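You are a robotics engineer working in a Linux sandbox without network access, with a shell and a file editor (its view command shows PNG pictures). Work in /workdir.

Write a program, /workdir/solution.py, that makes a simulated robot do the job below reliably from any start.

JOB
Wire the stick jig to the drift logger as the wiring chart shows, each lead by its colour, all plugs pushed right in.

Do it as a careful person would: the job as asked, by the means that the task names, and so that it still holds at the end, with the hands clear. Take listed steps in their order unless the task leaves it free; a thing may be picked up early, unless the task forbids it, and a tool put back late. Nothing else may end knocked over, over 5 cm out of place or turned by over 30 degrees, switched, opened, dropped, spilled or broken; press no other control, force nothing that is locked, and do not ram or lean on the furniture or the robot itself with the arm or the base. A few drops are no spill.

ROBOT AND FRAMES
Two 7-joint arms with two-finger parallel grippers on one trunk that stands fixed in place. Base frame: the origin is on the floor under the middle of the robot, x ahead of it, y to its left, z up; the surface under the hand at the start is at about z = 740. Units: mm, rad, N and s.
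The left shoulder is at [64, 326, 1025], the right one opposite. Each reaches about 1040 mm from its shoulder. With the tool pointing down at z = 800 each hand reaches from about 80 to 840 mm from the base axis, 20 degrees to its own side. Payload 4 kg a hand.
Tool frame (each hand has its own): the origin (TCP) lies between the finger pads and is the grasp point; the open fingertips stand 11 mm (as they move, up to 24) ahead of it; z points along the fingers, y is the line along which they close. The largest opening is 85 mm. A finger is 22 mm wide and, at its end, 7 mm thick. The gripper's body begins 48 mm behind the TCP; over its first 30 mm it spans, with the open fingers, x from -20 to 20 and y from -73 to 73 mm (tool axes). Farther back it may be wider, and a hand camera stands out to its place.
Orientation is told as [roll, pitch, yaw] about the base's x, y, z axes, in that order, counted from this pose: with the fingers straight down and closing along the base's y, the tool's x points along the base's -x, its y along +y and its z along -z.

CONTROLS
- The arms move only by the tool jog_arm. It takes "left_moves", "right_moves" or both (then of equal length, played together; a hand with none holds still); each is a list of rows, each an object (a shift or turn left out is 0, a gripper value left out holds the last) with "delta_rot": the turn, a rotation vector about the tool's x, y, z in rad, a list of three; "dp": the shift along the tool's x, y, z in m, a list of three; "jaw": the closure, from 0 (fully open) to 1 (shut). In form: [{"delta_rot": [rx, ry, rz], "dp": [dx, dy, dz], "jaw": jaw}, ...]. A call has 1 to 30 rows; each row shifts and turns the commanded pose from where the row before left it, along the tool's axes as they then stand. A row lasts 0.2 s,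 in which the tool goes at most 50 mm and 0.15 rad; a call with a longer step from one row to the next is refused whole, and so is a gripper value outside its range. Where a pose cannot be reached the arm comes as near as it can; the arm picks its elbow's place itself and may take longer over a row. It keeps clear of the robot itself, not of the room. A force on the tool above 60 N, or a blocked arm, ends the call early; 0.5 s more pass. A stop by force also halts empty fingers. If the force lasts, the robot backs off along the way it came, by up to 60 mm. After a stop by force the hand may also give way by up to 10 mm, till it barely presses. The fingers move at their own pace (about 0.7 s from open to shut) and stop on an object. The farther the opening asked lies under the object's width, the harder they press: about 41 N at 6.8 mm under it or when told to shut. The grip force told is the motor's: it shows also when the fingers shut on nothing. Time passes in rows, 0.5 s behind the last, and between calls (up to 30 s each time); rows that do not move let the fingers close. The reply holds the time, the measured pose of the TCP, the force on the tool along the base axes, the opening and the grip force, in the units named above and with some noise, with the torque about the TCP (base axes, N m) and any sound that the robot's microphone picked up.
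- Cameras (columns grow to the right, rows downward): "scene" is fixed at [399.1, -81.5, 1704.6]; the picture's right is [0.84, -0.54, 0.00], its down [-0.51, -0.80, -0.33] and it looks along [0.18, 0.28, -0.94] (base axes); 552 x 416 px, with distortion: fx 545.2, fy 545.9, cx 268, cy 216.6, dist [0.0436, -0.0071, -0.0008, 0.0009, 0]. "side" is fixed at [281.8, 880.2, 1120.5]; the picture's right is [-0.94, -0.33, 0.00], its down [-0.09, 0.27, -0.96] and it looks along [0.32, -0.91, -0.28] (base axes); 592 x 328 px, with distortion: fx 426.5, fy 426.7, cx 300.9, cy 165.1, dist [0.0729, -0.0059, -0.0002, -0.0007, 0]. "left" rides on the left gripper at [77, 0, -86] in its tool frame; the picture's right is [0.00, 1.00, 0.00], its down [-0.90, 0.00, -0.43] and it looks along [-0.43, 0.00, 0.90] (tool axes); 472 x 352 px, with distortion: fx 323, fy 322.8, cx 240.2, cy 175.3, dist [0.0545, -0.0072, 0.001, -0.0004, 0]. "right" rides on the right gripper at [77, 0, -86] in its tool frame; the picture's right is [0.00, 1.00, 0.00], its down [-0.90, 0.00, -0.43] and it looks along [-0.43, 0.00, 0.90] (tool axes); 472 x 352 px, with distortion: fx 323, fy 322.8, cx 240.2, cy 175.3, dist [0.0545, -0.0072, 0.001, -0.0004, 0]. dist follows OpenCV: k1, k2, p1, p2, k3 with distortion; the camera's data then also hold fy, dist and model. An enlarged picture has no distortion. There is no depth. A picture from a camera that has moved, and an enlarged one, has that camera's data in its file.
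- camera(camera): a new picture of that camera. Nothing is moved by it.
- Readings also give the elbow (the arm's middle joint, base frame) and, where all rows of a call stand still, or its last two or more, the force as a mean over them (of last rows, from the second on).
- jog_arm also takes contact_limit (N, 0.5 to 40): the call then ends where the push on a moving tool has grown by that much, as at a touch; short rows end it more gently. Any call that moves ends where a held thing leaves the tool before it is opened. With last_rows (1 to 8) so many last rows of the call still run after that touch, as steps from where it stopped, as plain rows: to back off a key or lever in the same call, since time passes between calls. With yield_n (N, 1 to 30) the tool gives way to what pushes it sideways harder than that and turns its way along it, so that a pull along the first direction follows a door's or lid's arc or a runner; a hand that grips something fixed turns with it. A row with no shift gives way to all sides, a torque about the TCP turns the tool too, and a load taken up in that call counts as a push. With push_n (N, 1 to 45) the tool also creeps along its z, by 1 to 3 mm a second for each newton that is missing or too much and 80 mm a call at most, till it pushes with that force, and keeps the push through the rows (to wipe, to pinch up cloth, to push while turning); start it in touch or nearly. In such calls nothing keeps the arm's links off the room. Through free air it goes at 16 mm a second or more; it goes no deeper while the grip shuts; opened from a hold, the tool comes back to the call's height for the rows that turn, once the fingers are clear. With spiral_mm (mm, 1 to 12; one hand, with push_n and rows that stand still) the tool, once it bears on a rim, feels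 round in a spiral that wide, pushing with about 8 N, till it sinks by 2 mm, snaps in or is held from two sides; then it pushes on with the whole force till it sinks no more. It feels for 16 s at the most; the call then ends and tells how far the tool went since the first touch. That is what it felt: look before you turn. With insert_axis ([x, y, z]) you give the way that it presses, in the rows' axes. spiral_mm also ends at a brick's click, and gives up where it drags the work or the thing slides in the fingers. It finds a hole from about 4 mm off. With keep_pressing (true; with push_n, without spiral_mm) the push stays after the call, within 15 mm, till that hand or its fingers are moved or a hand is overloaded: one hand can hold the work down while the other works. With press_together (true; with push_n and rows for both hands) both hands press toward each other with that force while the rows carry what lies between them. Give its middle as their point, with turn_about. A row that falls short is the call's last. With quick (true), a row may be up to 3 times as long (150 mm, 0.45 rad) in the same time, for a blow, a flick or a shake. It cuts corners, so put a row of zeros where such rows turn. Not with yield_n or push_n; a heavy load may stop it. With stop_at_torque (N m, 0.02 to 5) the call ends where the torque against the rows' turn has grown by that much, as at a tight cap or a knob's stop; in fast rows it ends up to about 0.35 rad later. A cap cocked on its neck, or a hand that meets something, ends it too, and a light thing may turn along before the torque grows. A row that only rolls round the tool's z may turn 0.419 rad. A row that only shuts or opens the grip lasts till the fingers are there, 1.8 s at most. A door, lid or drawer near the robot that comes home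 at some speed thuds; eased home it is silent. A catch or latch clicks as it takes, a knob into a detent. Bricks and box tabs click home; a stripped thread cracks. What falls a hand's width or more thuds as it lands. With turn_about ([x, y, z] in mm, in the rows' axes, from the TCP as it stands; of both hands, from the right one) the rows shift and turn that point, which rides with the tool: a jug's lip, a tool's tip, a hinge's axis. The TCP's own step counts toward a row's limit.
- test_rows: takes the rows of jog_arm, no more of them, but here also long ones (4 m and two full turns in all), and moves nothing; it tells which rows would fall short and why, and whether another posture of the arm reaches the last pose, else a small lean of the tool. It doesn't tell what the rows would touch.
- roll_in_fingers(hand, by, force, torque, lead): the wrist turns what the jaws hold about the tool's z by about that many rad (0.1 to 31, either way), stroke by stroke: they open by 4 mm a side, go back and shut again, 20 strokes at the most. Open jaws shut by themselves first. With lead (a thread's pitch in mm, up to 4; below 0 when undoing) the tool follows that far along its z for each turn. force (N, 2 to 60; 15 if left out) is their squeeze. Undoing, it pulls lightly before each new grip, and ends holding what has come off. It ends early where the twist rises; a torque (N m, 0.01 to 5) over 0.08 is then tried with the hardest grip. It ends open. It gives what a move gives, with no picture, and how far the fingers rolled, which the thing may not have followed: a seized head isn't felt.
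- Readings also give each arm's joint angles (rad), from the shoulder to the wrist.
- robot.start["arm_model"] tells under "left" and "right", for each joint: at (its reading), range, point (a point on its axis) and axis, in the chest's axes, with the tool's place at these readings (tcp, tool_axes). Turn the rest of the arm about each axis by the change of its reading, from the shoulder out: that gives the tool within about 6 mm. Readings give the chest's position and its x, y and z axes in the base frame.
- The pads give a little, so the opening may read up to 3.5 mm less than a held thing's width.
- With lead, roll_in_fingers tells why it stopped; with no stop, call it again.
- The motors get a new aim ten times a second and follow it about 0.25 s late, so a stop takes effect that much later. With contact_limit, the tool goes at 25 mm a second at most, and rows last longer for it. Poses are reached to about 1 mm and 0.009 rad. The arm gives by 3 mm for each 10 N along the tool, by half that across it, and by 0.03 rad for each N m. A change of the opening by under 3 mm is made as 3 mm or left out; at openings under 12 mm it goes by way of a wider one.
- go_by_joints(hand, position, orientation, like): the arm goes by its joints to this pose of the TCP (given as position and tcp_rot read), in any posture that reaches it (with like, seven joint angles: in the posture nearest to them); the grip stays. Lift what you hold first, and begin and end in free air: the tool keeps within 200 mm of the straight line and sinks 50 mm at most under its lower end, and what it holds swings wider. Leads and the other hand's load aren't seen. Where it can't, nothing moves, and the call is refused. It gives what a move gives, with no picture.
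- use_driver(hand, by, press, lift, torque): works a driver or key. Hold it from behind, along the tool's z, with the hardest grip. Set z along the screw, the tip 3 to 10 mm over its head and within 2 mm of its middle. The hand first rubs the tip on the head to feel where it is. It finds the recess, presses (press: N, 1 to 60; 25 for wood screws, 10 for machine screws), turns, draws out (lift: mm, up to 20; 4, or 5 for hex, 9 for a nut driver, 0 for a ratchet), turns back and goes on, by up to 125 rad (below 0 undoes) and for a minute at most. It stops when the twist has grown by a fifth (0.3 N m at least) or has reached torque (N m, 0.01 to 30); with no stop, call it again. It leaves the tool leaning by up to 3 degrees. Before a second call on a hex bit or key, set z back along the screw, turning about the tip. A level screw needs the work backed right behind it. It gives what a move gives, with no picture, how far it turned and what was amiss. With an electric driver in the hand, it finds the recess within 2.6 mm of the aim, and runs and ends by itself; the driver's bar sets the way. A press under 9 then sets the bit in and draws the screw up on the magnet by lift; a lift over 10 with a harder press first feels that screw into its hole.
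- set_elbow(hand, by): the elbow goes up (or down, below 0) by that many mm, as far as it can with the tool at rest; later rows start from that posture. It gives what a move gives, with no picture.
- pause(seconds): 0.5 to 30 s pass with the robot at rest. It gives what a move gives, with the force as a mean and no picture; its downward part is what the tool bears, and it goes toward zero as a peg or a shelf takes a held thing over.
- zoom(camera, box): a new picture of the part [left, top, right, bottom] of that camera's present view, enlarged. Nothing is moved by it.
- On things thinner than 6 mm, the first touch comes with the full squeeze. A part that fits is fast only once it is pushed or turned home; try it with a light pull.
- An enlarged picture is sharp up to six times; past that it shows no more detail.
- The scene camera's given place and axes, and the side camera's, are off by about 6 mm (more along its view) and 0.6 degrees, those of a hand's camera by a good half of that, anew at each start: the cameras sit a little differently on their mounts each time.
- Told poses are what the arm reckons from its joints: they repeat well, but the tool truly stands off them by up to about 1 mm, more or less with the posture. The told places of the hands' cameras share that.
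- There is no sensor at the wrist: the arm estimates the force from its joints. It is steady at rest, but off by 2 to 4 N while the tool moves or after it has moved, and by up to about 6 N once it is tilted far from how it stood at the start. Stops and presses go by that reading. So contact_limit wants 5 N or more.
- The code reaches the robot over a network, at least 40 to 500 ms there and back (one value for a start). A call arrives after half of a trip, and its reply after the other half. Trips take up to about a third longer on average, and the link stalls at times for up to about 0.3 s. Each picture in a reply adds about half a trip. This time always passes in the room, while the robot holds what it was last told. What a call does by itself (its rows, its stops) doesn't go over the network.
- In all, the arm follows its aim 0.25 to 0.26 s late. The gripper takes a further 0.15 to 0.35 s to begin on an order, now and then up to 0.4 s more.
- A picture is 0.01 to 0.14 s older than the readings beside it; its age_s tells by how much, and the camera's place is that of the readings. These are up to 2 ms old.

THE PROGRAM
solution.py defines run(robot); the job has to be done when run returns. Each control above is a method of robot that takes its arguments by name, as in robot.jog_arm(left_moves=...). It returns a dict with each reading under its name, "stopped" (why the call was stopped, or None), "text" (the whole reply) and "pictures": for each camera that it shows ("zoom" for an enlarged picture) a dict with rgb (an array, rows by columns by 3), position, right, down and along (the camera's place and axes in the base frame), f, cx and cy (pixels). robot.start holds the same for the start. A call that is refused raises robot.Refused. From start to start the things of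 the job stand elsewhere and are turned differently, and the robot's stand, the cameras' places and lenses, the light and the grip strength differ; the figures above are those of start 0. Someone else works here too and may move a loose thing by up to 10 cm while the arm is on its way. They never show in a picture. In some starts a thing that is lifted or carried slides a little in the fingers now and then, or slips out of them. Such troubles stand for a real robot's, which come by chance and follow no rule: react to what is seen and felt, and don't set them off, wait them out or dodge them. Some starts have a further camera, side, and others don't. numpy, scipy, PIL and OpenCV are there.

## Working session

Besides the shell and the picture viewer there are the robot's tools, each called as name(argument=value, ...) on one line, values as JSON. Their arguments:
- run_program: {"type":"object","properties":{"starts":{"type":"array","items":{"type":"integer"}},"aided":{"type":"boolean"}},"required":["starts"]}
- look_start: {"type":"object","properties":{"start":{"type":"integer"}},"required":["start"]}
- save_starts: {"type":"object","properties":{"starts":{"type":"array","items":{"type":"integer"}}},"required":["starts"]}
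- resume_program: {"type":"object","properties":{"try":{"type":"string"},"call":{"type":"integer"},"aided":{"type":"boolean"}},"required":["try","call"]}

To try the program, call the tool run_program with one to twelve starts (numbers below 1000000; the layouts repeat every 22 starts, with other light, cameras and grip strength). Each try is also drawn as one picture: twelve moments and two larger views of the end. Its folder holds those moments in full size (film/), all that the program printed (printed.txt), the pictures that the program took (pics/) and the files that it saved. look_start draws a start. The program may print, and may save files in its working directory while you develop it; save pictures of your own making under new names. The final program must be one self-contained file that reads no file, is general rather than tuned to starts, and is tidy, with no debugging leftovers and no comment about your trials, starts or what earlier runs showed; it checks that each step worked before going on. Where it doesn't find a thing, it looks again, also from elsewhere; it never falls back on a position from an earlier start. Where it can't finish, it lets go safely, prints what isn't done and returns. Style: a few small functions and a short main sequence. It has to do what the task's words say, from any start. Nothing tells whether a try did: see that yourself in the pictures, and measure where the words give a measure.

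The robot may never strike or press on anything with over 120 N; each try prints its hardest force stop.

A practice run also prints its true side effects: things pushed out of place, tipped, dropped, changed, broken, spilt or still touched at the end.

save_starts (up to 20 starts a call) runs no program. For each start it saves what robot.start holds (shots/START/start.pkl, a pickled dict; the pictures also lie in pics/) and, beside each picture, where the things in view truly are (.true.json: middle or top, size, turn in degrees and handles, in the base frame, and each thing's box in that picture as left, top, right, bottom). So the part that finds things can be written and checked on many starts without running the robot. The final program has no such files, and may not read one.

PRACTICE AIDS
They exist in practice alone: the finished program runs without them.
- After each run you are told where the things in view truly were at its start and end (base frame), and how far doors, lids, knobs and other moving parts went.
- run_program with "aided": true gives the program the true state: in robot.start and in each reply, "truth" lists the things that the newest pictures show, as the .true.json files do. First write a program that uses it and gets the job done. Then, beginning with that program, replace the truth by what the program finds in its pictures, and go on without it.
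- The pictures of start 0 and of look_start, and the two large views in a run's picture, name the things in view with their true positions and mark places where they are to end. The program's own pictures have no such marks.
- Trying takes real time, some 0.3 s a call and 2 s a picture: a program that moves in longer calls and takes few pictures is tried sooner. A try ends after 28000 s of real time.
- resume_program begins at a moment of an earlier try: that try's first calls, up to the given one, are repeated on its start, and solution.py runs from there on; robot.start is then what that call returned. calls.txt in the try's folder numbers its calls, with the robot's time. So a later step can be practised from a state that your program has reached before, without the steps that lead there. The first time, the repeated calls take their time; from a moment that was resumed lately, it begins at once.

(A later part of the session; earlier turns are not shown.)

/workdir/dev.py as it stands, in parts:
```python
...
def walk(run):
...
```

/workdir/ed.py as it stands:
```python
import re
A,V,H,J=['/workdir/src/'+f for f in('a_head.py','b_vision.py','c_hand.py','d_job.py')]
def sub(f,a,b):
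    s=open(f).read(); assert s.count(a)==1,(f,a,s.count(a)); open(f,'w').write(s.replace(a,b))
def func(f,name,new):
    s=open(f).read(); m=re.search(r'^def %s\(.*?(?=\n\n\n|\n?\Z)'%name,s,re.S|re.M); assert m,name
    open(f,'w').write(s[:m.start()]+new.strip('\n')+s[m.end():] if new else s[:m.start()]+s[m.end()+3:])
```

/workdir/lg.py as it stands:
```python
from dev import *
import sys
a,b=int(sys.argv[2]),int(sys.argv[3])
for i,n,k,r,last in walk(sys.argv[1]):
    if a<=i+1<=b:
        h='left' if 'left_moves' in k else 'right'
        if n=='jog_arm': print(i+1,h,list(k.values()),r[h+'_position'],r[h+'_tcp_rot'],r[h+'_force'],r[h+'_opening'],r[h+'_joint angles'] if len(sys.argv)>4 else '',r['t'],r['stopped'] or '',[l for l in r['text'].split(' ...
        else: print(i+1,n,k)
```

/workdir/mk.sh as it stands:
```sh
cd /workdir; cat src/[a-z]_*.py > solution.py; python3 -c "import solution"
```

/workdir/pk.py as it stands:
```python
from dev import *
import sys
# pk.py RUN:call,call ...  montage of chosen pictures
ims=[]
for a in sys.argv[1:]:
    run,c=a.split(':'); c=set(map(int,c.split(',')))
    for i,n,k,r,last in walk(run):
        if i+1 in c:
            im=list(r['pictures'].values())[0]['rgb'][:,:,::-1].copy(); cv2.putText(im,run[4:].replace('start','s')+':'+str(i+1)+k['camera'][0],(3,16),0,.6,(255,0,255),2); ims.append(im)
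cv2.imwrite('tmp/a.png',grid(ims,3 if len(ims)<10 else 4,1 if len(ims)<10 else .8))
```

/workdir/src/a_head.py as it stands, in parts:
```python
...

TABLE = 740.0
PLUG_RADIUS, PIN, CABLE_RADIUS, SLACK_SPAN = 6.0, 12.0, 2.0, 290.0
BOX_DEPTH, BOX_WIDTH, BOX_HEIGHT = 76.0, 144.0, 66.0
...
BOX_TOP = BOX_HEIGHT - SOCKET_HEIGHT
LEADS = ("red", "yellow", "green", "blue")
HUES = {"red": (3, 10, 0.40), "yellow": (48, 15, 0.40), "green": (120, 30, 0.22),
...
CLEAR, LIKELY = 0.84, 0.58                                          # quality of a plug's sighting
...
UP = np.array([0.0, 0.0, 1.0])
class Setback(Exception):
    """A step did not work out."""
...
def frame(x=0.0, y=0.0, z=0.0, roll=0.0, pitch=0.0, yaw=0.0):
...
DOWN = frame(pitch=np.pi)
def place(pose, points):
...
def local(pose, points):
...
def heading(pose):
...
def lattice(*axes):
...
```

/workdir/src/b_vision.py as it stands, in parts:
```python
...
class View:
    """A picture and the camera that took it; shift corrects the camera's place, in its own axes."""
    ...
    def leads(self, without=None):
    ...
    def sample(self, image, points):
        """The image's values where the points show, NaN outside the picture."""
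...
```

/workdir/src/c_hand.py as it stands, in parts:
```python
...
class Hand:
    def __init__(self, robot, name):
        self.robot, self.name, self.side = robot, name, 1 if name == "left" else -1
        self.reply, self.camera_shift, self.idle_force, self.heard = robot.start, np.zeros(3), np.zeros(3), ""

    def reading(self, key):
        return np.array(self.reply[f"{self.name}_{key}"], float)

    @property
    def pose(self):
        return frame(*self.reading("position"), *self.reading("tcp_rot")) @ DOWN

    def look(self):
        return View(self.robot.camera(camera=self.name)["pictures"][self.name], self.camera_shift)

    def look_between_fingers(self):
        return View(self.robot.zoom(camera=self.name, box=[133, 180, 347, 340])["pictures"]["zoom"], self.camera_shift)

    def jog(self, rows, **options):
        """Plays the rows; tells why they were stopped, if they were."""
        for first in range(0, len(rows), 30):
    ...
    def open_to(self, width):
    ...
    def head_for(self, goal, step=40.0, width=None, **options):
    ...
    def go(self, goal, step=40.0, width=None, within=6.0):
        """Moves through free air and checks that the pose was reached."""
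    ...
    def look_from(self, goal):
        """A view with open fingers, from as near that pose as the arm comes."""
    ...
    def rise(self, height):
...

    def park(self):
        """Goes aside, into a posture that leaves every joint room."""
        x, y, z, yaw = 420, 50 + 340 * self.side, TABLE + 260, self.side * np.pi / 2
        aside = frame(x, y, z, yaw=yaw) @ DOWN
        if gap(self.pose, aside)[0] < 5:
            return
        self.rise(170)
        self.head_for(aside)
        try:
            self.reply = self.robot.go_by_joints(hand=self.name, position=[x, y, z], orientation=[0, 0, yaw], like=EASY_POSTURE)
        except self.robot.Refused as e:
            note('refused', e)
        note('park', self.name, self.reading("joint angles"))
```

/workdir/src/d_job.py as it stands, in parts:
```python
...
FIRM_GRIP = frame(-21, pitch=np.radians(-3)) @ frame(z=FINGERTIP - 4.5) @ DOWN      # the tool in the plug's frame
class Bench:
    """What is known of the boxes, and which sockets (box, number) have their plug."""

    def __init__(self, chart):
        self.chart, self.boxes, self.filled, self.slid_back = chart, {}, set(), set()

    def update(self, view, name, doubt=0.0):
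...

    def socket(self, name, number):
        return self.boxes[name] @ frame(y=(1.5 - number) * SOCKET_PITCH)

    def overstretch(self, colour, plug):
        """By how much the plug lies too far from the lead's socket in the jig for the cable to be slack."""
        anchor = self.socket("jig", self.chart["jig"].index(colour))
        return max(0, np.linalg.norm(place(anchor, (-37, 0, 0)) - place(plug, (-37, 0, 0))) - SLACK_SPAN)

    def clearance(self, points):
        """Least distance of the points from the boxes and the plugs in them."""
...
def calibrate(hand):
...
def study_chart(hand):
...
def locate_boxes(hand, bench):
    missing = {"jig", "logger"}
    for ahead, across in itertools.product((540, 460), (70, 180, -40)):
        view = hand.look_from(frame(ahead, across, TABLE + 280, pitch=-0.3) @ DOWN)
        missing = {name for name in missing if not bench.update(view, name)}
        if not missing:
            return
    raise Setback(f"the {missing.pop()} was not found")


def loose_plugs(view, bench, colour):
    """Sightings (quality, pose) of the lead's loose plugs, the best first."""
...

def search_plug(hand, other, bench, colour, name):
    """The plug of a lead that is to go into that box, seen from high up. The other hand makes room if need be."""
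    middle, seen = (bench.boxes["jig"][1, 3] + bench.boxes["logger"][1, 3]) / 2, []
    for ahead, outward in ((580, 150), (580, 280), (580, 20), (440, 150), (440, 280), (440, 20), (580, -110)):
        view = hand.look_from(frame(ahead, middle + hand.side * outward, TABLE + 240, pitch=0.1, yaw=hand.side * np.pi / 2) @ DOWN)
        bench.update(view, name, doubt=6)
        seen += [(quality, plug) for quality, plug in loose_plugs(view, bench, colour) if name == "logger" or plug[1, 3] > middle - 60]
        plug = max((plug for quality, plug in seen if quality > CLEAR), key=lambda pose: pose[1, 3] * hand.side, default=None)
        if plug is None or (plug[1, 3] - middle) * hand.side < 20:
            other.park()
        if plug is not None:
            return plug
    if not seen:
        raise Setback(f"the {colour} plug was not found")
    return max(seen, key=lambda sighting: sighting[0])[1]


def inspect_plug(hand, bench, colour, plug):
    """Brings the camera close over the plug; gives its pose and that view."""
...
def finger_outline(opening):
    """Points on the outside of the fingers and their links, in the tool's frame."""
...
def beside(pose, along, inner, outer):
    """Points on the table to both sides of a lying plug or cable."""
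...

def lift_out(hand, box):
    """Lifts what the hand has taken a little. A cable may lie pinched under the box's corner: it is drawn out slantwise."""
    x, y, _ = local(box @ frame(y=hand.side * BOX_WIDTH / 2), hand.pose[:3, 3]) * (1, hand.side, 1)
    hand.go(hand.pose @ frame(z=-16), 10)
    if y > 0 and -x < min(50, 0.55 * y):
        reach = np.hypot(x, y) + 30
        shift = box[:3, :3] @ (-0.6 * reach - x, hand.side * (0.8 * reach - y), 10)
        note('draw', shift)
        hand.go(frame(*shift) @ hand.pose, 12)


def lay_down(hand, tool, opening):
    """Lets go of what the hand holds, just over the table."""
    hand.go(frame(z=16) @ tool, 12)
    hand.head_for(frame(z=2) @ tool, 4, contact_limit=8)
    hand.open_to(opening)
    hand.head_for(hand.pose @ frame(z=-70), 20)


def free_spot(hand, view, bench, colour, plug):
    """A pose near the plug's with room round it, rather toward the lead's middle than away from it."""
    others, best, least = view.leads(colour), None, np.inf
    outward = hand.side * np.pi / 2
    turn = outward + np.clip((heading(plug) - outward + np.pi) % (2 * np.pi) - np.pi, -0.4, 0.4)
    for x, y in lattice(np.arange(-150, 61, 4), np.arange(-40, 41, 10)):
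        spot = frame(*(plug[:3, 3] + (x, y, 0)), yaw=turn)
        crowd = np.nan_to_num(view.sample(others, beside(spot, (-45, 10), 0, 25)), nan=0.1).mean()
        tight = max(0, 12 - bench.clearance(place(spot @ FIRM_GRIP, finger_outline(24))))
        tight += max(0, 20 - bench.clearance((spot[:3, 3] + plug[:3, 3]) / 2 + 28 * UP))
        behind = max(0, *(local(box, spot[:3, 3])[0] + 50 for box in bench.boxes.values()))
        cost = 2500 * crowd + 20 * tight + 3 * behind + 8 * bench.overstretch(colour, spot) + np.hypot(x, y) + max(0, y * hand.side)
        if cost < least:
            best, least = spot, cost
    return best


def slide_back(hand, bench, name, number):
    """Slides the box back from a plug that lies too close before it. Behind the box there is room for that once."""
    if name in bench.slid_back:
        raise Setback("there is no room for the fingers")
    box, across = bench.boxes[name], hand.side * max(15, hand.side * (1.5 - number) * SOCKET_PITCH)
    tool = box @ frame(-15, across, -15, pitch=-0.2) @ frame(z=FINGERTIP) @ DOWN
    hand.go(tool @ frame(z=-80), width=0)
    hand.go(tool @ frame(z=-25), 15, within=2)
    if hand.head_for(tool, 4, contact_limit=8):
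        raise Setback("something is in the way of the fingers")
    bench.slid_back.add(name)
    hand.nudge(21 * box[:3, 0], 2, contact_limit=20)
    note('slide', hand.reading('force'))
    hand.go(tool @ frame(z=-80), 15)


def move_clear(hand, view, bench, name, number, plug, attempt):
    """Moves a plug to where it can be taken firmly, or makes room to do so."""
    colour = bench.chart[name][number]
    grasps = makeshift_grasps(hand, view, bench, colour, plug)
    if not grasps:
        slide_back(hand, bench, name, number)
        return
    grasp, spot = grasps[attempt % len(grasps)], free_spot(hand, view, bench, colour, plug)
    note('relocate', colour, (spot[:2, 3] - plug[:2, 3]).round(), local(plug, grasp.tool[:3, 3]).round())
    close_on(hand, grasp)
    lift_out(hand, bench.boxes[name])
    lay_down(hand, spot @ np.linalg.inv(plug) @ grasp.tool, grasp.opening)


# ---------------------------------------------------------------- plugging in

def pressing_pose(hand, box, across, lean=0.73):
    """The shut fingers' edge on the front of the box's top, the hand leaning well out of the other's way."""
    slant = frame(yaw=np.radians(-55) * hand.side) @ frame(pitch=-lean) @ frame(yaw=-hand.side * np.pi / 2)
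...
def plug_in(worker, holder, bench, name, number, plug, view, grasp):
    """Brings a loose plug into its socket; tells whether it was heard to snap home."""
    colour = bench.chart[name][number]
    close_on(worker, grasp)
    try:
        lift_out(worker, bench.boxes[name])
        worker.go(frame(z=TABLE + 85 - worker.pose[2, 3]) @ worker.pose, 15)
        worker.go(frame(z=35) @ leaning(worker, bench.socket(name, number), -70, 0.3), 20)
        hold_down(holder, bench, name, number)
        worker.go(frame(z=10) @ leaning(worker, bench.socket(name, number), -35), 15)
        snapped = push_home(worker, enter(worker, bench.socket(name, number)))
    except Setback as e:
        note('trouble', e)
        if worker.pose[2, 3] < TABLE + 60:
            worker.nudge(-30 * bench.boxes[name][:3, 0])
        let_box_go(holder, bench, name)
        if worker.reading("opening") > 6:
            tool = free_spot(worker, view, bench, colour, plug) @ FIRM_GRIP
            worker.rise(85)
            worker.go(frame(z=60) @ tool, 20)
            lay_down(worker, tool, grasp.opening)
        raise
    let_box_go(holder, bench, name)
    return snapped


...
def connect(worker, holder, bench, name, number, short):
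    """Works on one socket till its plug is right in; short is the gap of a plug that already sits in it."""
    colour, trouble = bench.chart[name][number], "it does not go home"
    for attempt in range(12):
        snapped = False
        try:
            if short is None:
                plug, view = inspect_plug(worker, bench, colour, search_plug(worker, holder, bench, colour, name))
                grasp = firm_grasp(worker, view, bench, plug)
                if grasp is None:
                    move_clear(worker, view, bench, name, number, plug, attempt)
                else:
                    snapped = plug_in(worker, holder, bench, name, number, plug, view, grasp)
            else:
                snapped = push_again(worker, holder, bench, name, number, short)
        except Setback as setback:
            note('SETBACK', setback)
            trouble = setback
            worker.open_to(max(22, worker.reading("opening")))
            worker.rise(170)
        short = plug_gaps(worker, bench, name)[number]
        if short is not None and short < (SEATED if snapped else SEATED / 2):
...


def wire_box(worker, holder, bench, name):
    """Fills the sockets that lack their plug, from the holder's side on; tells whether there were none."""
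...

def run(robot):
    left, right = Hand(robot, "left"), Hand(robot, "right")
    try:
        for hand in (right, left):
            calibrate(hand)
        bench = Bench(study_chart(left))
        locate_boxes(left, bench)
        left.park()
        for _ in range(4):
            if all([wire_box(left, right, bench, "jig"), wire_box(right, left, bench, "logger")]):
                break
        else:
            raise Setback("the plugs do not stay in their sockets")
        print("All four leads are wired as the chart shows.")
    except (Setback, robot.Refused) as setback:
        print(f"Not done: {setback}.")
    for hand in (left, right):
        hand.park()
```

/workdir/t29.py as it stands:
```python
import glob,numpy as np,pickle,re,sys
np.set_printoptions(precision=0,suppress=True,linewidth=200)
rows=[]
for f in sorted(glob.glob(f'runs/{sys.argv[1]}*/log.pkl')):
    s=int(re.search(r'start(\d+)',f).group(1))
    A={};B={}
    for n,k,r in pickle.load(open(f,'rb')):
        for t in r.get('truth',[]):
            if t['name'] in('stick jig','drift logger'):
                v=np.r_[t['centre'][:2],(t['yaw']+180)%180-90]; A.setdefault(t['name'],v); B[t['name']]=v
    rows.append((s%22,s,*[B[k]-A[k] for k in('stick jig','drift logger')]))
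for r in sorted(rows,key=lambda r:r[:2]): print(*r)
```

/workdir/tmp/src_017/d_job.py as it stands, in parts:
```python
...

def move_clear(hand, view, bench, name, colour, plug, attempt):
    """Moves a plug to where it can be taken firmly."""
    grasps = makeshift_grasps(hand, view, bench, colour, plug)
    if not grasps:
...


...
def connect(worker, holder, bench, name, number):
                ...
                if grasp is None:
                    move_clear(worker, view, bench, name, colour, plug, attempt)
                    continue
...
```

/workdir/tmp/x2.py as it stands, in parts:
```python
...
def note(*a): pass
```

```bash
cd /workdir && cp -r src src_024 && python3 - <<'E'
from ed import *
sub(H,'''    def park(self):''','''    def let_go(self):
        self.open_to(max(22, self.reading("opening")))
        self.rise(170)

    def park(self):''')
sub(J,'''    def __init__(self, chart):
        self.chart, self.boxes, self.filled, self.slid_back = chart, {}, set(), set()
''','''    def __init__(self):
        self.chart, self.boxes, self.filled, self.slid_back = {}, {}, set(), set()
''')
sub(J,'''        """By how much the plug lies too far from the lead's socket in the jig for the cable to be slack."""
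        anchor = self.socket("jig", self.chart["jig"].index(colour))
        return max(0, np.linalg.norm(place(anchor, (-37, 0, 0)) - place(plug, (-37, 0, 0))) - SLACK_SPAN)
''','''        """By how much a loose plug lies too far for its cable to be slack, once the other end is in the jig."""
        slot = "jig", self.chart["jig"].index(colour)
        span = np.linalg.norm(place(self.socket(*slot), (-37, 0, 0)) - place(plug, (-37, 0, 0)))
        return max(0, span - SLACK_SPAN) if slot in self.filled else 0
''')
sub(J,'''def search_plug(''','''def overview(hand, ahead, across):
    return hand.look_from(frame(ahead, across, TABLE + 240, pitch=0.1, yaw=hand.side * np.pi / 2) @ DOWN)


def search_plug(''')
sub(J,'''hand.look_from(frame(ahead, middle + hand.side * outward, TABLE + 240, pitch=0.1, yaw=hand.side * np.pi / 2) @ DOWN)''','''overview(hand, ahead, middle + hand.side * outward)''')
sub(J,'''def move_clear(hand, view, bench, name, number, plug, attempt):
    """Moves a plug to where it can be taken firmly, or makes room to do so."""
    colour = bench.chart[name][number]
''','''def move_clear(hand, view, bench, name, colour, plug, attempt):
    """Moves a plug to where it can be taken firmly, or makes room to do so."""
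''')
sub(J,'''        slide_back(hand, bench, name, number)
        return''','''        slide_back(hand, bench, name, bench.chart[name].index(colour))
        return''')
sub(J,'move_clear(worker, view, bench, name, number, plug, attempt)','move_clear(worker, view, bench, name, colour, plug, attempt)')
sub(J,'''

# ---------------------------------------------------------------- plugging in
''','''

def fetch_forward(hand, bench, name):
    """Brings plugs that lie beside a box to its front: pulled from the other end, their cable would drag it along."""
    for attempt in range(4):
        box = bench.boxes[name]
        view = overview(hand, 590, box[1, 3] + 140 * hand.side)
        astray = [(colour, plug) for colour in LEADS for quality, plug in loose_plugs(view, bench, colour)
                  if quality > CLEAR and local(box, plug[:3, 3])[0] > 0]
        note('astray', [(colour, plug[:2, 3].round()) for colour, plug in astray])
        if not astray:
            break
        colour, plug = astray[0]
        try:
            plug, view = inspect_plug(hand, bench, colour, plug)
            move_clear(hand, view, bench, name, colour, plug, attempt)
        except Setback as e:
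            note('SETBACK', e)
            hand.let_go()
    hand.park()


# ---------------------------------------------------------------- plugging in
''')
sub(J,'''            worker.open_to(max(22, worker.reading("opening")))
            worker.rise(170)
''','''            worker.let_go()
''')
func(J,'run','''
def run(robot):
    left, right, bench = Hand(robot, "left"), Hand(robot, "right"), Bench()
    try:
        calibrate(right)
        calibrate(left)
        bench.chart = study_chart(left)
        locate_boxes(left, bench)
        left.park()
        fetch_forward(right, bench, "logger")
        for _ in range(4):
            if all([wire_box(left, right, bench, "jig"), wire_box(right, left, bench, "logger")]):
                print("All four leads are wired as the chart shows.")
                return
        raise Setback("the plugs do not stay in their sockets")
    except (Setback, robot.Refused) as setback:
        lacking = [f"{name} socket {number + 1}" for name in BOXES for number in range(4) if (name, number) not in bench.filled]
        print(f"Not done: {setback}. Still to be wired: {', '.join(lacking)}.")
        for hand in (left, right):
            hand.let_go()
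            hand.park()
''')
sub(A,'LEADS = ("red", "yellow", "green", "blue")','BOXES, LEADS = ("jig", "logger"), ("red", "yellow", "green", "blue")')
sub(J,'missing = {"jig", "logger"}','missing = set(BOXES)')
E
sh mk.sh; tail -30 src/d_job.py
```

```text
    gaps = plug_gaps(worker, bench, name)
    lacking = [number for number in range(4)[::-worker.side] if gaps[number] is None or gaps[number] > SEATED]
    bench.filled = (bench.filled | {(name, number) for number in range(4)}) - {(name, number) for number in lacking}
    for number in lacking:
        connect(worker, holder, bench, name, number, gaps[number])
    holder.park()
    worker.park()
    return not lacking


def run(robot):
    left, right, bench = Hand(robot, "left"), Hand(robot, "right"), Bench()
    try:
        calibrate(right)
        calibrate(left)
        bench.chart = study_chart(left)
        locate_boxes(left, bench)
        left.park()
        fetch_forward(right, bench, "logger")
        for _ in range(4):
            if all([wire_box(left, right, bench, "jig"), wire_box(right, left, bench, "logger")]):
                print("All four leads are wired as the chart shows.")
                return
        raise Setback("the plugs do not stay in their sockets")
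    except (Setback, robot.Refused) as setback:
        lacking = [f"{name} socket {number + 1}" for name in BOXES for number in range(4) if (name, number) not in bench.filled]
        print(f"Not done: {setback}. Still to be wired: {', '.join(lacking)}.")
        for hand in (left, right):
            hand.let_go()
            hand.park()
```

run_program(starts=[171,114,108,109,100,88], aided=true)

```text
start 171: the program ran to its end; ended at 723 s after 411 calls; force stops 0; side effects: hh stick0 tipped; hh stick0 was pushed out of place; picture: runs/025_start171/film.png
truly, at the start (base frame, mm): yellow lead middle [531.0, 108.0, 742.0]; yellow plug middle [541.0, 298.0, 746.0], turned 177.0 degrees; yellow plug middle [522.0, -81.0, 746.0], turned 177.0 degrees; blue lead middle [598.0, 19.0, 742.0]; blue plug middle [614.0, 208.0, 746.0], turned 175.0 degrees; blue plug middle [582.0, -170.0, 746.0], turned 175.0 degrees; green lead middle [506.0, 30.0, 742.0]; green plug middle [494.0, 219.0, 746.0], turned -176.0 degrees; green plug middle [521.0, -159.0, 746.0], turned -176.0 degrees; red lead middle [701.0, -52.0, 742.0]; red plug middle [654.0, 132.0, 746.0], turned -165.0 degrees; red plug middle [749.0, -235.0, 746.0], turned -166.0 degrees; lock ring middle [542.0, -271.0, 773.0], turned -90.0 degrees; new stick middle [655.0, -243.0, 762.0], turned -90.0 degrees; button pad middle [517.0, 377.0, 755.0], turned -90.0 degrees; new stick middle [655.0, -297.0, 762.0], turned -90.0 degrees
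truly, at the end (base frame, mm): yellow lead middle [604.0, 104.0, 764.0]; yellow plug middle [690.0, 214.0, 774.0], turned 90.0 degrees; yellow plug middle [690.0, -14.0, 774.0], turned -89.0 degrees; blue lead middle [592.0, 110.0, 760.0]; blue plug middle [690.0, 184.0, 774.0], turned 89.0 degrees; blue plug middle [689.0, 48.0, 774.0], turned 88.0 degrees; green lead middle [597.0, 57.0, 763.0]; green plug middle [690.0, 152.0, 774.0], turned 90.0 degrees; green plug middle [690.0, -44.0, 774.0], turned -85.0 degrees; red lead middle [593.0, 53.0, 759.0]; red plug middle [690.0, 122.0, 774.0], turned -90.0 degrees; red plug middle [690.0, 17.0, 774.0], turned 90.0 degrees; lock ring middle [542.0, -271.0, 773.0], turned -90.0 degrees; button pad middle [517.0, 377.0, 755.0], turned -90.0 degrees; direction pad middle [517.0, 431.0, 754.0], turned -90.0 degrees; handheld middle [530.0, -355.0, 760.0], turned -90.0 degrees
All four leads are wired as the chart shows.
411 calls;

start 114: the program ran to its end; ended at 612 s after 370 calls; force stops 0; side effects: none; picture: runs/025_start114/film.png
truly, at the start (base frame, mm): yellow lead middle [532.0, 5.0, 742.0]; yellow plug middle [535.0, 195.0, 746.0], turned 179.0 degrees; yellow plug middle [531.0, -184.0, 746.0], turned 179.0 degrees; blue lead middle [689.0, -18.0, 742.0]; blue plug middle [670.0, 171.0, 746.0], turned -174.0 degrees; blue plug middle [710.0, -206.0, 746.0], turned -174.0 degrees; green lead middle [486.0, 29.0, 742.0]; green plug middle [487.0, 218.0, 746.0], turned -180.0 degrees; green plug middle [487.0, -161.0, 746.0], turned -180.0 degrees; red lead middle [587.0, -6.0, 742.0]; red plug middle [579.0, 183.0, 746.0], turned -177.0 degrees; red plug middle [598.0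, -195.0, 746.0], turned -177.0 degrees; lock ring middle [542.0, -321.0, 773.0], turned -90.0 degrees; button pad middle [517.0, 327.0, 755.0], turned -90.0 degrees; menu key strip middle [577.0, 354.0, 754.0], turned -90.0 degrees; direction pad middle [517.0, 381.0, 754.0], turned -90.0 degrees
truly, at the end (base frame, mm): yellow lead middle [610.0, 49.0, 764.0]; yellow plug middle [702.0, 165.0, 774.0], turned 88.0 degrees; yellow plug middle [690.0, -63.0, 774.0], turned 49.0 degrees; blue lead middle [600.0, 59.0, 758.0]; blue plug middle [701.0, 134.0, 774.0], turned 88.0 degrees; blue plug middle [690.0, -2.0, 774.0], turned 89.0 degrees; green lead middle [604.0, 10.0, 763.0]; green plug middle [700.0, 103.0, 774.0], turned 88.0 degrees; green plug middle [690.0, -95.0, 774.0], turned -90.0 degrees; red lead middle [604.0, 23.0, 762.0]; red plug middle [699.0, 72.0, 774.0], turned 88.0 degrees; red plug middle [690.0, -33.0, 774.0], turned -80.0 degrees; lock ring middle [542.0, -321.0, 773.0], turned -90.0 degrees; direction pad middle [517.0, 381.0, 754.0], turned -90.0 degrees; button pad middle [517.0, 327.0, 755.0], turned -90.0 degrees; handheld middle [530.0, -405.0, 760.0], turned -90.0 degrees
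All four leads are wired as the chart shows.
370 calls;

start 108: the program ran to its end; ended at 605 s after 370 calls; force stops 0; side effects: none; picture: runs/025_start108/film.png
truly, at the start (base frame, mm): yellow lead middle [536.0, -18.0, 742.0]; yellow plug middle [530.0, 172.0, 746.0], turned -178.0 degrees; yellow plug middle [543.0, -207.0, 746.0], turned -178.0 degrees; blue lead middle [680.0, -71.0, 742.0]; blue plug middle [616.0, 107.0, 746.0], turned -161.0 degrees; blue plug middle [743.0, -250.0, 746.0], turned -161.0 degrees; green lead middle [489.0, -25.0, 742.0]; green plug middle [492.0, 165.0, 746.0], turned 179.0 degrees; green plug middle [486.0, -214.0, 746.0], turned 179.0 degrees; red lead middle [561.0, 56.0, 742.0]; red plug middle [568.0, 245.0, 746.0], turned 178.0 degrees; red plug middle [556.0, -133.0, 746.0], turned 178.0 degrees; lock ring middle [542.0, -321.0, 773.0], turned -90.0 degrees; new stick middle [655.0, -293.0, 762.0], turned -90.0 degrees; button pad middle [517.0, 327.0, 755.0], turned -90.0 degrees; green tray middle [657.0, -320.0, 746.0], turned -90.0 degrees
truly, at the end (base frame, mm): yellow lead middle [582.0, 32.0, 761.0]; yellow plug middle [650.0, 154.0, 774.0], turned 106.0 degrees; yellow plug middle [689.0, -63.0, 774.0], turned 89.0 degrees; blue lead middle [583.0, 32.0, 756.0]; blue plug middle [659.0, 124.0, 774.0], turned 106.0 degrees; blue plug middle [690.0, -1.0, 774.0], turned -85.0 degrees; green lead middle [585.0, -9.0, 762.0]; green plug middle [667.0, 94.0, 774.0], turned 106.0 degrees; green plug middle [690.0, -94.0, 774.0], turned -90.0 degrees; red lead middle [586.0, -4.0, 757.0]; red plug middle [676.0, 64.0, 774.0], turned 106.0 degrees; red plug middle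 [690.0, -32.0, 774.0], turned -87.0 degrees; lock ring middle [542.0, -321.0, 773.0], turned -90.0 degrees; direction pad middle [517.0, 381.0, 754.0], turned -90.0 degrees; button pad middle [517.0, 327.0, 755.0], turned -90.0 degrees; handheld middle [530.0, -405.0, 760.0], turned -90.0 degrees
All four leads are wired as the chart shows.
370 calls;

start 109: the program ran to its end; ended at 611 s after 340 calls; force stops 0; side effects: none; picture: runs/025_start109/film.png
truly, at the start (base frame, mm): yellow lead middle [531.0, -12.0, 742.0]; yellow plug middle [521.0, 177.0, 746.0], turned -177.0 degrees; yellow plug middle [542.0, -201.0, 746.0], turned -177.0 degrees; blue lead middle [661.0, 20.0, 742.0]; blue plug middle [615.0, 204.0, 746.0], turned -166.0 degrees; blue plug middle [706.0, -164.0, 746.0], turned -166.0 degrees; green lead middle [487.0, 61.0, 742.0]; green plug middle [482.0, 250.0, 746.0], turned -178.0 degrees; green plug middle [495.0, -129.0, 746.0], turned -178.0 degrees; red lead middle [558.0, 61.0, 742.0]; red plug middle [554.0, 250.0, 746.0], turned -179.0 degrees; red plug middle [564.0, -128.0, 746.0], turned -179.0 degrees; button pad middle [517.0, 327.0, 755.0], turned -90.0 degrees; menu key strip middle [577.0, 354.0, 754.0], turned -90.0 degrees; direction pad middle [517.0, 381.0, 754.0], turned -90.0 degrees; plug-in stick module middle [639.0, 327.0, 756.0], turned -90.0 degrees
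truly, at the end (base frame, mm): yellow lead middle [590.0, 44.0, 762.0]; yellow plug middle [663.0, 166.0, 774.0], turned 99.0 degrees; yellow plug middle [690.0, -63.0, 774.0], turned 69.0 degrees; blue lead middle [584.0, 49.0, 757.0]; blue plug middle [668.0, 135.0, 774.0], turned 98.0 degrees; blue plug middle [690.0, -2.0, 774.0], turned 74.0 degrees; green lead middle [589.0, 1.0, 763.0]; green plug middle [673.0, 105.0, 774.0], turned 99.0 degrees; green plug middle [690.0, -94.0, 774.0], turned -91.0 degrees; red lead middle [585.0, 11.0, 757.0]; red plug middle [678.0, 74.0, 774.0], turned 99.0 degrees; red plug middle [690.0, -32.0, 774.0], turned -89.0 degrees; lock ring middle [542.0, -321.0, 773.0], turned -90.0 degrees; direction pad middle [517.0, 381.0, 754.0], turned -90.0 degrees; button pad middle [517.0, 327.0, 755.0], turned -90.0 degrees; handheld middle [530.0, -405.0, 760.0], turned -90.0 degrees
All four leads are wired as the chart shows.
340 calls;

start 100: the program ran to its end; ended at 563 s after 349 calls; force stops 0; side effects: none; picture: runs/025_start100/film.png
truly, at the start (base frame, mm): yellow lead middle [531.0, 74.0, 742.0]; yellow plug middle [529.0, 263.0, 746.0], turned -179.0 degrees; yellow plug middle [536.0, -116.0, 746.0], turned -179.0 degrees; blue lead middle [673.0, 47.0, 742.0]; blue plug middle [636.0, 233.0, 746.0], turned -169.0 degrees; blue plug middle [709.0, -139.0, 746.0], turned -169.0 degrees; green lead middle [480.0, 71.0, 742.0]; green plug middle [477.0, 260.0, 746.0], turned -179.0 degrees; green plug middle [485.0, -119.0, 746.0], turned -179.0 degrees; red lead middle [571.0, 31.0, 742.0]; red plug middle [576.0, 220.0, 746.0], turned 179.0 degrees; red plug middle [568.0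, -159.0, 746.0], turned 179.0 degrees; button pad middle [517.0, 377.0, 755.0], turned -90.0 degrees; lock ring middle [542.0, -271.0, 773.0], turned -90.0 degrees; direction pad middle [517.0, 431.0, 754.0], turned -90.0 degrees; menu key strip middle [577.0, 404.0, 754.0], turned -90.0 degrees
truly, at the end (base frame, mm): yellow lead middle [599.0, 96.0, 762.0]; yellow plug middle [680.0, 215.0, 774.0], turned 89.0 degrees; yellow plug middle [689.0, -13.0, 774.0], turned 68.0 degrees; blue lead middle [590.0, 103.0, 757.0]; blue plug middle [679.0, 184.0, 774.0], turned 89.0 degrees; blue plug middle [689.0, 49.0, 774.0], turned -55.0 degrees; green lead middle [593.0, 57.0, 760.0]; green plug middle [679.0, 153.0, 774.0], turned 89.0 degrees; green plug middle [689.0, -44.0, 774.0], turned -82.0 degrees; red lead middle [595.0, 62.0, 761.0]; red plug middle [678.0, 122.0, 774.0], turned 89.0 degrees; red plug middle [690.0, 18.0, 774.0], turned -86.0 degrees; lock ring middle [542.0, -271.0, 773.0], turned -90.0 degrees; button pad middle [517.0, 377.0, 755.0], turned -90.0 degrees; direction pad middle [517.0, 431.0, 754.0], turned -90.0 degrees; handheld middle [530.0, -355.0, 760.0], turned -90.0 degrees
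All four leads are wired as the chart shows.
349 calls;

start 88: the program ran to its end; ended at 554 s after 344 calls; force stops 0; side effects: none; picture: runs/025_start88/film.png
truly, at the start (base frame, mm): yellow lead middle [541.0, 155.0, 742.0]; yellow plug middle [542.0, 344.0, 746.0], turned -180.0 degrees; yellow plug middle [541.0, -35.0, 746.0], turned 180.0 degrees; blue lead middle [670.0, 153.0, 742.0]; blue plug middle [673.0, 343.0, 746.0], turned 179.0 degrees; blue plug middle [666.0, -36.0, 746.0], turned 179.0 degrees; green lead middle [495.0, 104.0, 742.0]; green plug middle [484.0, 294.0, 746.0], turned -176.0 degrees; green plug middle [508.0, -85.0, 746.0], turned -176.0 degrees; red lead middle [593.0, 153.0, 742.0]; red plug middle [604.0, 342.0, 746.0], turned 177.0 degrees; red plug middle [584.0, -36.0, 746.0], turned 177.0 degrees; lock ring middle [542.0, -389.0, 773.0], turned -90.0 degrees; button pad middle [517.0, 427.0, 755.0], turned -90.0 degrees; handheld middle [530.0, -305.0, 760.0], turned -90.0 degrees; stick jig middle [719.0, 222.0, 785.0], turned -79.0 degrees
truly, at the end (base frame, mm): yellow lead middle [588.0, 139.0, 762.0]; yellow plug middle [662.0, 258.0, 774.0], turned 101.0 degrees; yellow plug middle [690.0, 37.0, 774.0], turned -38.0 degrees; blue lead middle [588.0, 139.0, 759.0]; blue plug middle [668.0, 228.0, 774.0], turned 100.0 degrees; blue plug middle [689.0, 98.0, 774.0], turned 88.0 degrees; green lead middle [588.0, 95.0, 765.0]; green plug middle [674.0, 197.0, 774.0], turned 101.0 degrees; green plug middle [690.0, 5.0, 774.0], turned -93.0 degrees; red lead middle [590.0, 95.0, 758.0]; red plug middle [680.0, 167.0, 774.0], turned 100.0 degrees; red plug middle [689.0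, 68.0, 774.0], turned -86.0 degrees; lock ring middle [542.0, -221.0, 773.0], turned -90.0 degrees; handheld middle [530.0, -305.0, 760.0], turned -90.0 degrees; button pad middle [517.0, 427.0, 755.0], turned -90.0 degrees; lock ring middle [542.0, -389.0, 773.0], turned -90.0 degrees
All four leads are wired as the chart shows.
344 calls;
```

```bash
cd /workdir && python3 t29.py 025; python3 st2.py 025; for s in 171 114 108 109 100 88; do echo == $s; grep -n "astray\|draw\|relocate\|SETBACK\|slide" runs/025_start$s/notes.txt | head -8; done; python3 lg.py 025_start171 22 48 | cut -c1-120; python3 - <<'E'
from dev import *
prev={}
for i,n,k,r,last in walk('025_start171'):
    for t in r.get('truth',[]):
        if 'stick' in t['name'] and 'jig' not in t['name'] or 'tray' in t['name']:
            key=(t['name'],tuple(np.round(np.array(t['centre'])/3)))
            if key not in prev: prev[key]=1; print(i+1,{a:b for a,b in t.items() if a!='box'})
E
```

```text
0 88 [ 0. -1.  0.] [0. 0. 0.]
4 114 [11. -1. -2.] [0. 0. 0.]
12 100 [0. 0. 0.] [0. 0. 0.]
17 171 [1. 0. 0.] [0. 0. 0.]
20 108 [ 0. -1.  0.] [0. 0. 0.]
21 109 [ 0. -1.  0.] [0. 0. 0.]
025_start100 mv 5(0,-0) 6(0,0) mv -2s6(1,1) 3s7(0,-0) -1s6(-0,0) 5(0,-0) 5(1,-1) 6(-0,0)
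025_start108 mv 2s8(-1,-0) 6(-1,-0) mv 6(-1,-1) 0s8(1,0) -0s7R(3,-3) 6(0,-0) 7(-0,0) 6(-0,-0)
025_start109 mv 2s9(-1,0) 5(-1,-0) mv 7(-1,0) 7(-1,0) 6(1,0) 6(1,0) 5(1,0) 7(1,0)
025_start114 mv -1s7(1,1) 2s7(1,1) SLIDE mv -2s6(1,1) -2s7R(-1,-1) 4(1,0) 6(0,0) 6(1,0) 2s7(1,0)
025_start171 mv mv 6(-1,-0) 5R(-4,-3) 4R(-3,-3) 6(-1,-0) mv 5(1,-1) 7(1,-0) mv 7(1,-0) 6(1,-0)
025_start88 6(-1,-1) 5(-1,-0) 7(0,-0) 7(-0,-0) mv 7(-0,-0) 5(0,-1) -1s7(-1,0) -1s7(-1,0)
== 171
10: 26 astray [('red', array([ 750., -247.]))]
13: 28 relocate red [-134.   40.] [-13.   0.  18.]
15: 33 draw [-163.2    3.7   10. ]
17: 40 astray []
23: 48 relocate red [-82.   0.] [-13.   5.  21.]
97:244 relocate blue [38. 20.] [-13.  -0.  22.]
130:325 relocate yellow [18.  0.] [-13.   0.  22.]
== 114
10: 24 astray [('blue', array([ 713., -215.]))]
13: 26 relocate blue [-62.  20.] [-13.   0.  18.]
15: 31 draw [-76.   -8.3  10. ]
16: 38 astray []
55:121 slide [-11.6   2.1   2.6]
62:128 relocate blue [-34.   0.] [-20.   8.  21.]
== 108
10: 22 astray [('blue', array([ 745., -261.]))]
13: 24 relocate blue [-94.  20.] [-13.   0.  18.]
15: 29 draw [-138.8   -3.5   10. ]
16: 36 astray []
52:114 relocate blue [-26.   0.] [-13.   5.  21.]
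== 109
10: 22 astray [('blue', array([ 708., -176.]))]
13: 24 relocate blue [-66.   0.] [-13.  -0.  18.]
15: 29 draw [-46.4 -15.8  10. ]
16: 36 astray []
52:112 relocate blue [-22.   0.] [-13.   0.  18.]
== 100
10: 22 astray [('blue', array([ 711., -148.]))]
13: 24 relocate blue [-78.   0.] [-13.   0.  18.]
15: 29 draw [-69.3 -11.3  10. ]
16: 36 astray []
49:111 relocate blue [-22.   0.] [-13.   3.  20.]
== 88
10: 22 astray []
45:105 draw [-61.4   5.4  10. ]
79:173 relocate blue [-38.   0.] [-13.  -5.  21.]
22 camera {'camera': 'left'}
23 left [13] [420.1, 390.3, 999.6] [-0.004, 0.003, 1.574] [-0.2, 0.6, 0.7] 85.2  47.3  ["left joints allow a turn about 
24 go_by_joints {'hand': 'left', 'position': [420, 390, 1000.0], 'orientation': [0, 0, 1.5707963267948966], 'like': [-0.
25 right [6] [589.0, -139.1, 980.3] [0.0, 0.098, -1.562] [-2.3, 0.0, 1.6] 85.2  51.6  ["right joints allow a turn about 
26 camera {'camera': 'right'}
27 right [6] [746.4, -229.5, 871.4] [-0.002, 0.0, -1.311] [-0.5, -0.8, 2.4] 40.0  55.4  ["right joints allow a turn abou
28 camera {'camera': 'right'}
29 right [1] [747.6, -233.9, 839.2] [0.002, 0.0, -1.341] [0.3, -0.3, 0.8] 21.2  57.9  ["right joints allow a turn about 
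30 right [3] [749.0, -234.4, 793.9] [0.004, 0.0, -1.332] [-0.8, -0.5, 1.7] 21.2  60.1  ["right joints allow a turn about
31 right [8, 8] [747.2, -234.2, 764.4] [0.002, 0.0, -1.34] [-0.7, 0.2, 1.7] 21.2  62.7  ["right joints allow a turn abou
32 right [1] [747.1, -233.7, 764.2] [-0.003, 0.0, -1.34] [-0.3, -1.4, 1.6] 11.6  64.1  ["right joints allow a turn about
33 right [2] [748.0, -233.3, 780.9] [-0.002, 0.002, -1.34] [-1.0, -0.2, 0.1] 11.6  65.3  ["right joints allow a turn abo
34 right [14] [584.1, -231.3, 790.8] [-0.002, 0.0, -1.342] [-0.1, 0.3, 0.7] 11.6  69.0  ["right joints allow a turn abou
35 right [5] [614.4, -193.3, 779.7] [-0.004, 0.002, -1.331] [-0.9, -0.5, 1.5] 11.6  71.0  ["right joints allow a turn ab
36 right [4, 8] [614.3, -193.6, 772.0] [0.003, -0.002, -1.34] [-1.1, -0.4, 2.8] 11.6  72.9 stopped in row 4 (right hand)
37 right [1] [614.2, -193.6, 771.9] [0.003, -0.002, -1.34] [-0.8, -0.3, 1.8] 20.4  74.3  ["right joints allow a turn abo
38 right [4] [613.6, -193.5, 841.9] [0.005, -0.002, -1.34] [-0.8, 0.8, 0.4] 20.4  76.0  ["right joints allow a turn abou
39 right [4] [590.9, -139.8, 980.0] [-0.005, 0.098, -1.571] [0.0, -0.4, 0.4] 84.8  78.1  ["right joints allow a turn abo
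40 camera {'camera': 'right'}
41 right [6] [419.7, -291.0, 999.3] [0.003, 0.005, -1.569] [1.5, 0.5, 0.4] 84.8  81.3  ["right joints allow a turn about
42 go_by_joints {'hand': 'right', 'position': [420, -290, 1000.0], 'orientation': [0, 0, -1.5707963267948966], 'like': [
43 left [10] [691.6, 161.6, 913.4] [-0.002, 0.002, 1.574] [0.6, -0.2, 0.9] 85.2  85.2  ["left joints allow a turn about 
44 camera {'camera': 'left'}
45 left [4] [579.1, 234.8, 980.6] [-0.003, 0.096, 1.564] [-1.1, -1.1, 1.1] 85.2  87.4  ["left joints allow a turn about 
46 camera {'camera': 'left'}
47 left [4] [659.8, 169.3, 871.1] [0.007, -0.002, 1.438] [0.3, 0.3, 0.8] 40.4  89.8  ["left joints allow a turn about th
48 camera {'camera': 'left'}
3 {'name': 'new stick', 'centre': [655.0, -243.0, 762.0], 'size': [29.0, 25.0, 36.0], 'yaw': -90.0, 'tilt': 0, 'foot_top_z': [744.0, 780.0]}
4 {'name': 'green tray', 'centre': [657.0, -270.0, 746.0], 'size': [116.0, 70.0, 12.0], 'yaw': -90.0, 'tilt': 0, 'foot_top_z': [740.0, 752.0]}
27 {'name': 'new stick', 'centre': [655.0, -297.0, 762.0], 'size': [29.0, 25.0, 36.0], 'yaw': -90.0, 'tilt': 0, 'foot_top_z': [744.0, 780.0]}
31 {'name': 'red tray', 'centre': [657.0, -410.0, 749.0], 'size': [116.0, 74.0, 18.0], 'yaw': -90.0, 'tilt': 0, 'foot_top_z': [740.0, 758.0]}
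34 {'name': 'new stick', 'centre': [610.0, -247.0, 753.0], 'size': [29.0, 25.0, 36.0], 'yaw': -89.0, 'tilt': 104, 'foot_top_z': [733.0, 772.0]}
34 {'name': 'green tray', 'centre': [647.0, -270.0, 746.0], 'size': [116.0, 70.0, 12.0], 'yaw': -86.0, 'tilt': 0, 'foot_top_z': [740.0, 752.0]}
34 {'name': 'new stick', 'centre': [648.0, -297.0, 762.0], 'size': [29.0, 25.0, 36.0], 'yaw': -84.0, 'tilt': 0, 'foot_top_z': [744.0, 780.0]}
47 {'name': 'plug-in stick module', 'centre': [639.0, 377.0, 756.0], 'size': [24.0, 21.0, 24.0], 'yaw': -90.0, 'tilt': 0, 'foot_top_z': [744.0, 767.0]}
193 {'name': 'keys tray', 'centre': [611.0, 404.0, 744.0], 'size': [116.0, 256.0, 9.0], 'yaw': -90.0, 'tilt': 0, 'foot_top_z': [740.0, 749.0]}
```

```bash
cd /workdir && python3 pk.py 025_start171:26,28,40 025_start114:24,26,38 025_start88:22 025_start108:22,36
```

```text
(no output)
```

View /workdir/tmp/a.png

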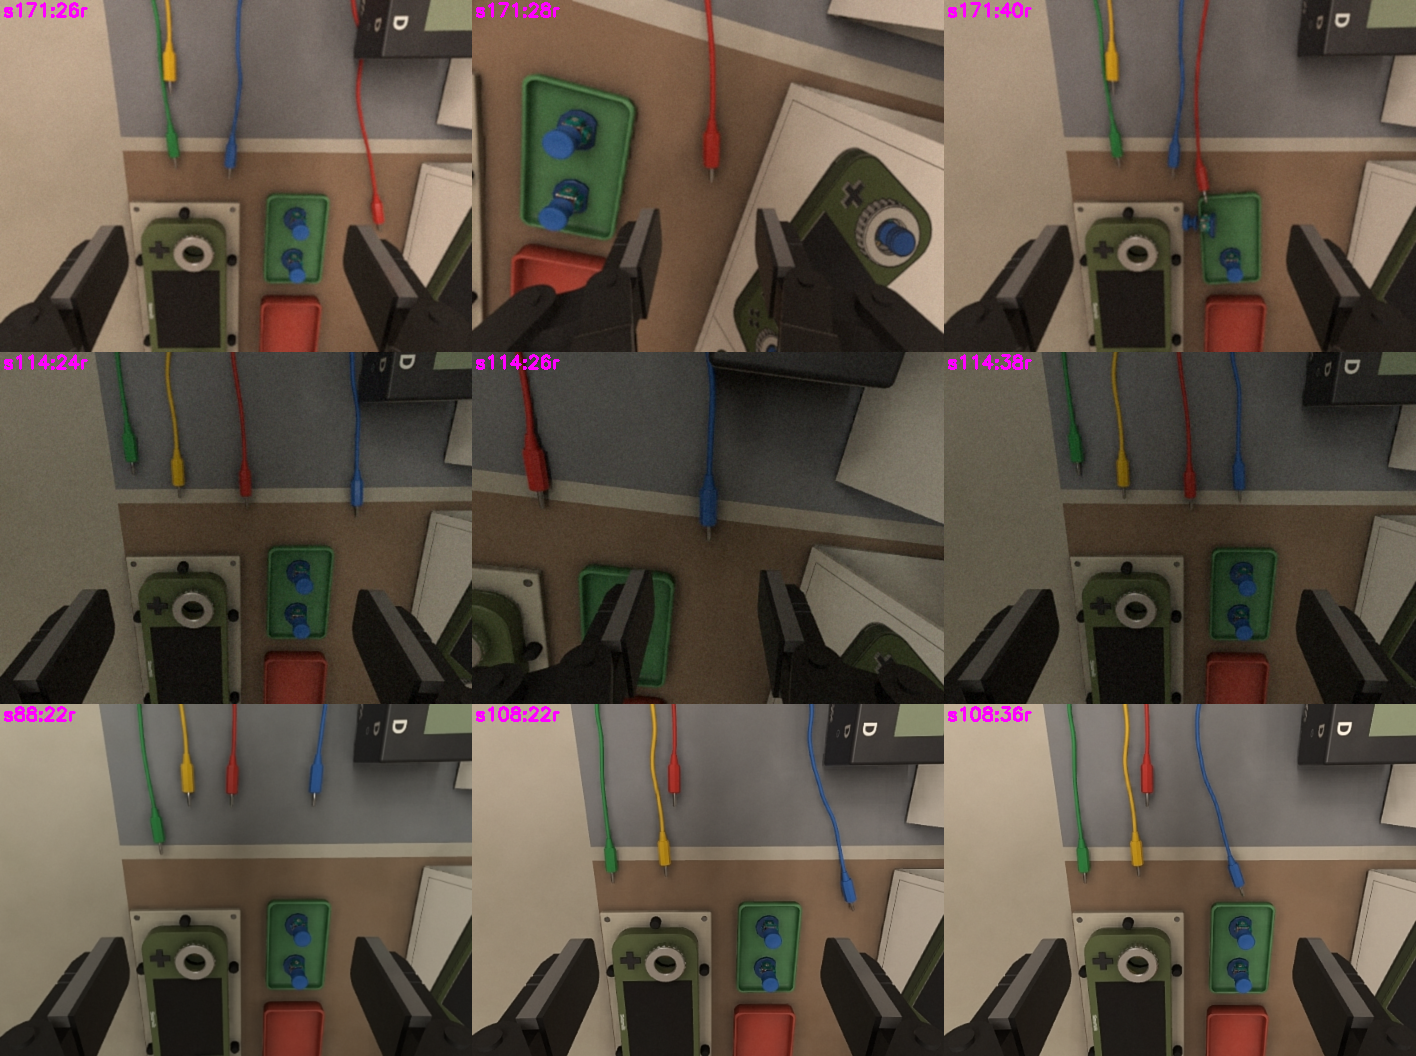

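```bash
cd /workdir && python3 - <<'E'
from ed import *
func(J,'lift_out','''
def lift_out(hand, box):
    """Lifts what the hand has taken. A cable that may lie pinched under the box's corner is drawn out slantwise,
    high enough to pass over the things beside the mat."""
    x, y, _ = local(box @ frame(y=hand.side * BOX_WIDTH / 2), hand.pose[:3, 3]) * (1, hand.side, 1)
    if y > 0 and -x < min(50, 0.55 * y):
        reach = np.hypot(x, y) + 30
        shift = box[:3, :3] @ (-0.6 * reach - x, hand.side * (0.8 * reach - y), 10)
        note('draw', shift)
        hand.go(hand.pose @ frame(z=-np.clip(0.4 * y, 16, 55)), 10)
        hand.go(frame(*shift) @ hand.pose, 12)
    else:
        hand.go(hand.pose @ frame(z=-16), 10)
''')
func(J,'lay_down','''
def lay_down(hand, tool, opening):
    """Carries what the hand holds to that place at its present height, lowers it and lets go."""
    hand.go(frame(z=max(16, hand.pose[2, 3] - tool[2, 3])) @ tool, 12)
    hand.head_for(frame(z=2) @ tool, 4, contact_limit=8)
    hand.open_to(opening)
    hand.head_for(hand.pose @ frame(z=-70), 20)
''')
func(J,'free_spot','''
def free_spot(hand, view, bench, colour, plug):
    """A pose on the mat, near the plug's and with room round it, rather toward the lead's middle than away from it."""
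    def cost(spot):
        x, y, _ = spot[:3, 3] - plug[:3, 3]
        crowd = np.nan_to_num(view.sample(others, beside(spot, (-45, 10), 0, 25)), nan=0.1).mean()
        tight = max(0, 12 - bench.clearance(place(spot @ FIRM_GRIP, finger_outline(24))))
        tight += max(0, 20 - bench.clearance((spot[:3, 3] + plug[:3, 3]) / 2 + 28 * UP))
        astray = max(0, *(local(box, spot[:3, 3])[0] + 50 for box in bench.boxes.values()))
        astray += max(0, abs(spot[1, 3] - bench.middle) - MAT_WIDTH / 2)
        way = np.hypot(x, y) + max(0, y * hand.side)
        return 2500 * crowd + 20 * tight + 3 * astray + 8 * bench.overstretch(colour, spot) + way

    others, outward = view.leads(colour), hand.side * np.pi / 2
    turn = outward + np.clip((heading(plug) - outward + np.pi) % (2 * np.pi) - np.pi, -0.4, 0.4)
    shifts = lattice(np.arange(-150, 61, 4), hand.side * np.arange(-80, 41, 10), [0])
    return min((frame(*(plug[:3, 3] + shift), yaw=turn) for shift in shifts), key=cost)
''')
sub(J,'''    def socket(self, name, number):''','''    @property
    def middle(self):
        return np.mean([box[1, 3] for box in self.boxes.values()])

    def socket(self, name, number):''')
sub(J,'''    middle, seen = (bench.boxes["jig"][1, 3] + bench.boxes["logger"][1, 3]) / 2, []''','''    middle, seen = bench.middle, []''')
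sub(J,'''            tool = free_spot(worker, view, bench, colour, plug) @ FIRM_GRIP
            worker.rise(85)
            worker.go(frame(z=60) @ tool, 20)
            lay_down(worker, tool, grasp.opening)
''','''            worker.rise(85)
            lay_down(worker, free_spot(worker, view, bench, colour, plug) @ FIRM_GRIP, grasp.opening)
''')
sub(A,'TABLE = 740.0','TABLE, MAT_WIDTH = 740.0, 480.0')
E
sh mk.sh; python3 - <<'E'
from dev import *
import time
# where the mat's edges lie, from an overview
for run,call in(('025_start171',26),):
  for i,n,k,r,last in walk(run):
    if i+1 in(26,46):
        v=View(list(r['pictures'].values())[0]); ys=np.arange(-240,400,4.)
        for x in(600,690):
            g=v.sample(v.rgb[...,0]-v.rgb[...,2],np.c_[ys*0+x,ys,ys*0+740]); print(i+1,x,[(int(y),round(float(a),2)) for y,a,b in zip(ys[1:],g[1:],g[:-1]) if abs(a-b)>.04])
E
```

```text
26 600 [(-148, 0.07)]
26 690 [(-216, 0.18), (-148, 0.09), (-32, 0.14), (-28, 0.28), (-24, 0.4)]
46 600 [(324, 0.14), (340, 0.05), (352, 0.11), (356, 0.17)]
46 690 [(324, 0.16), (340, 0.05), (352, 0.12), (356, 0.19)]
```

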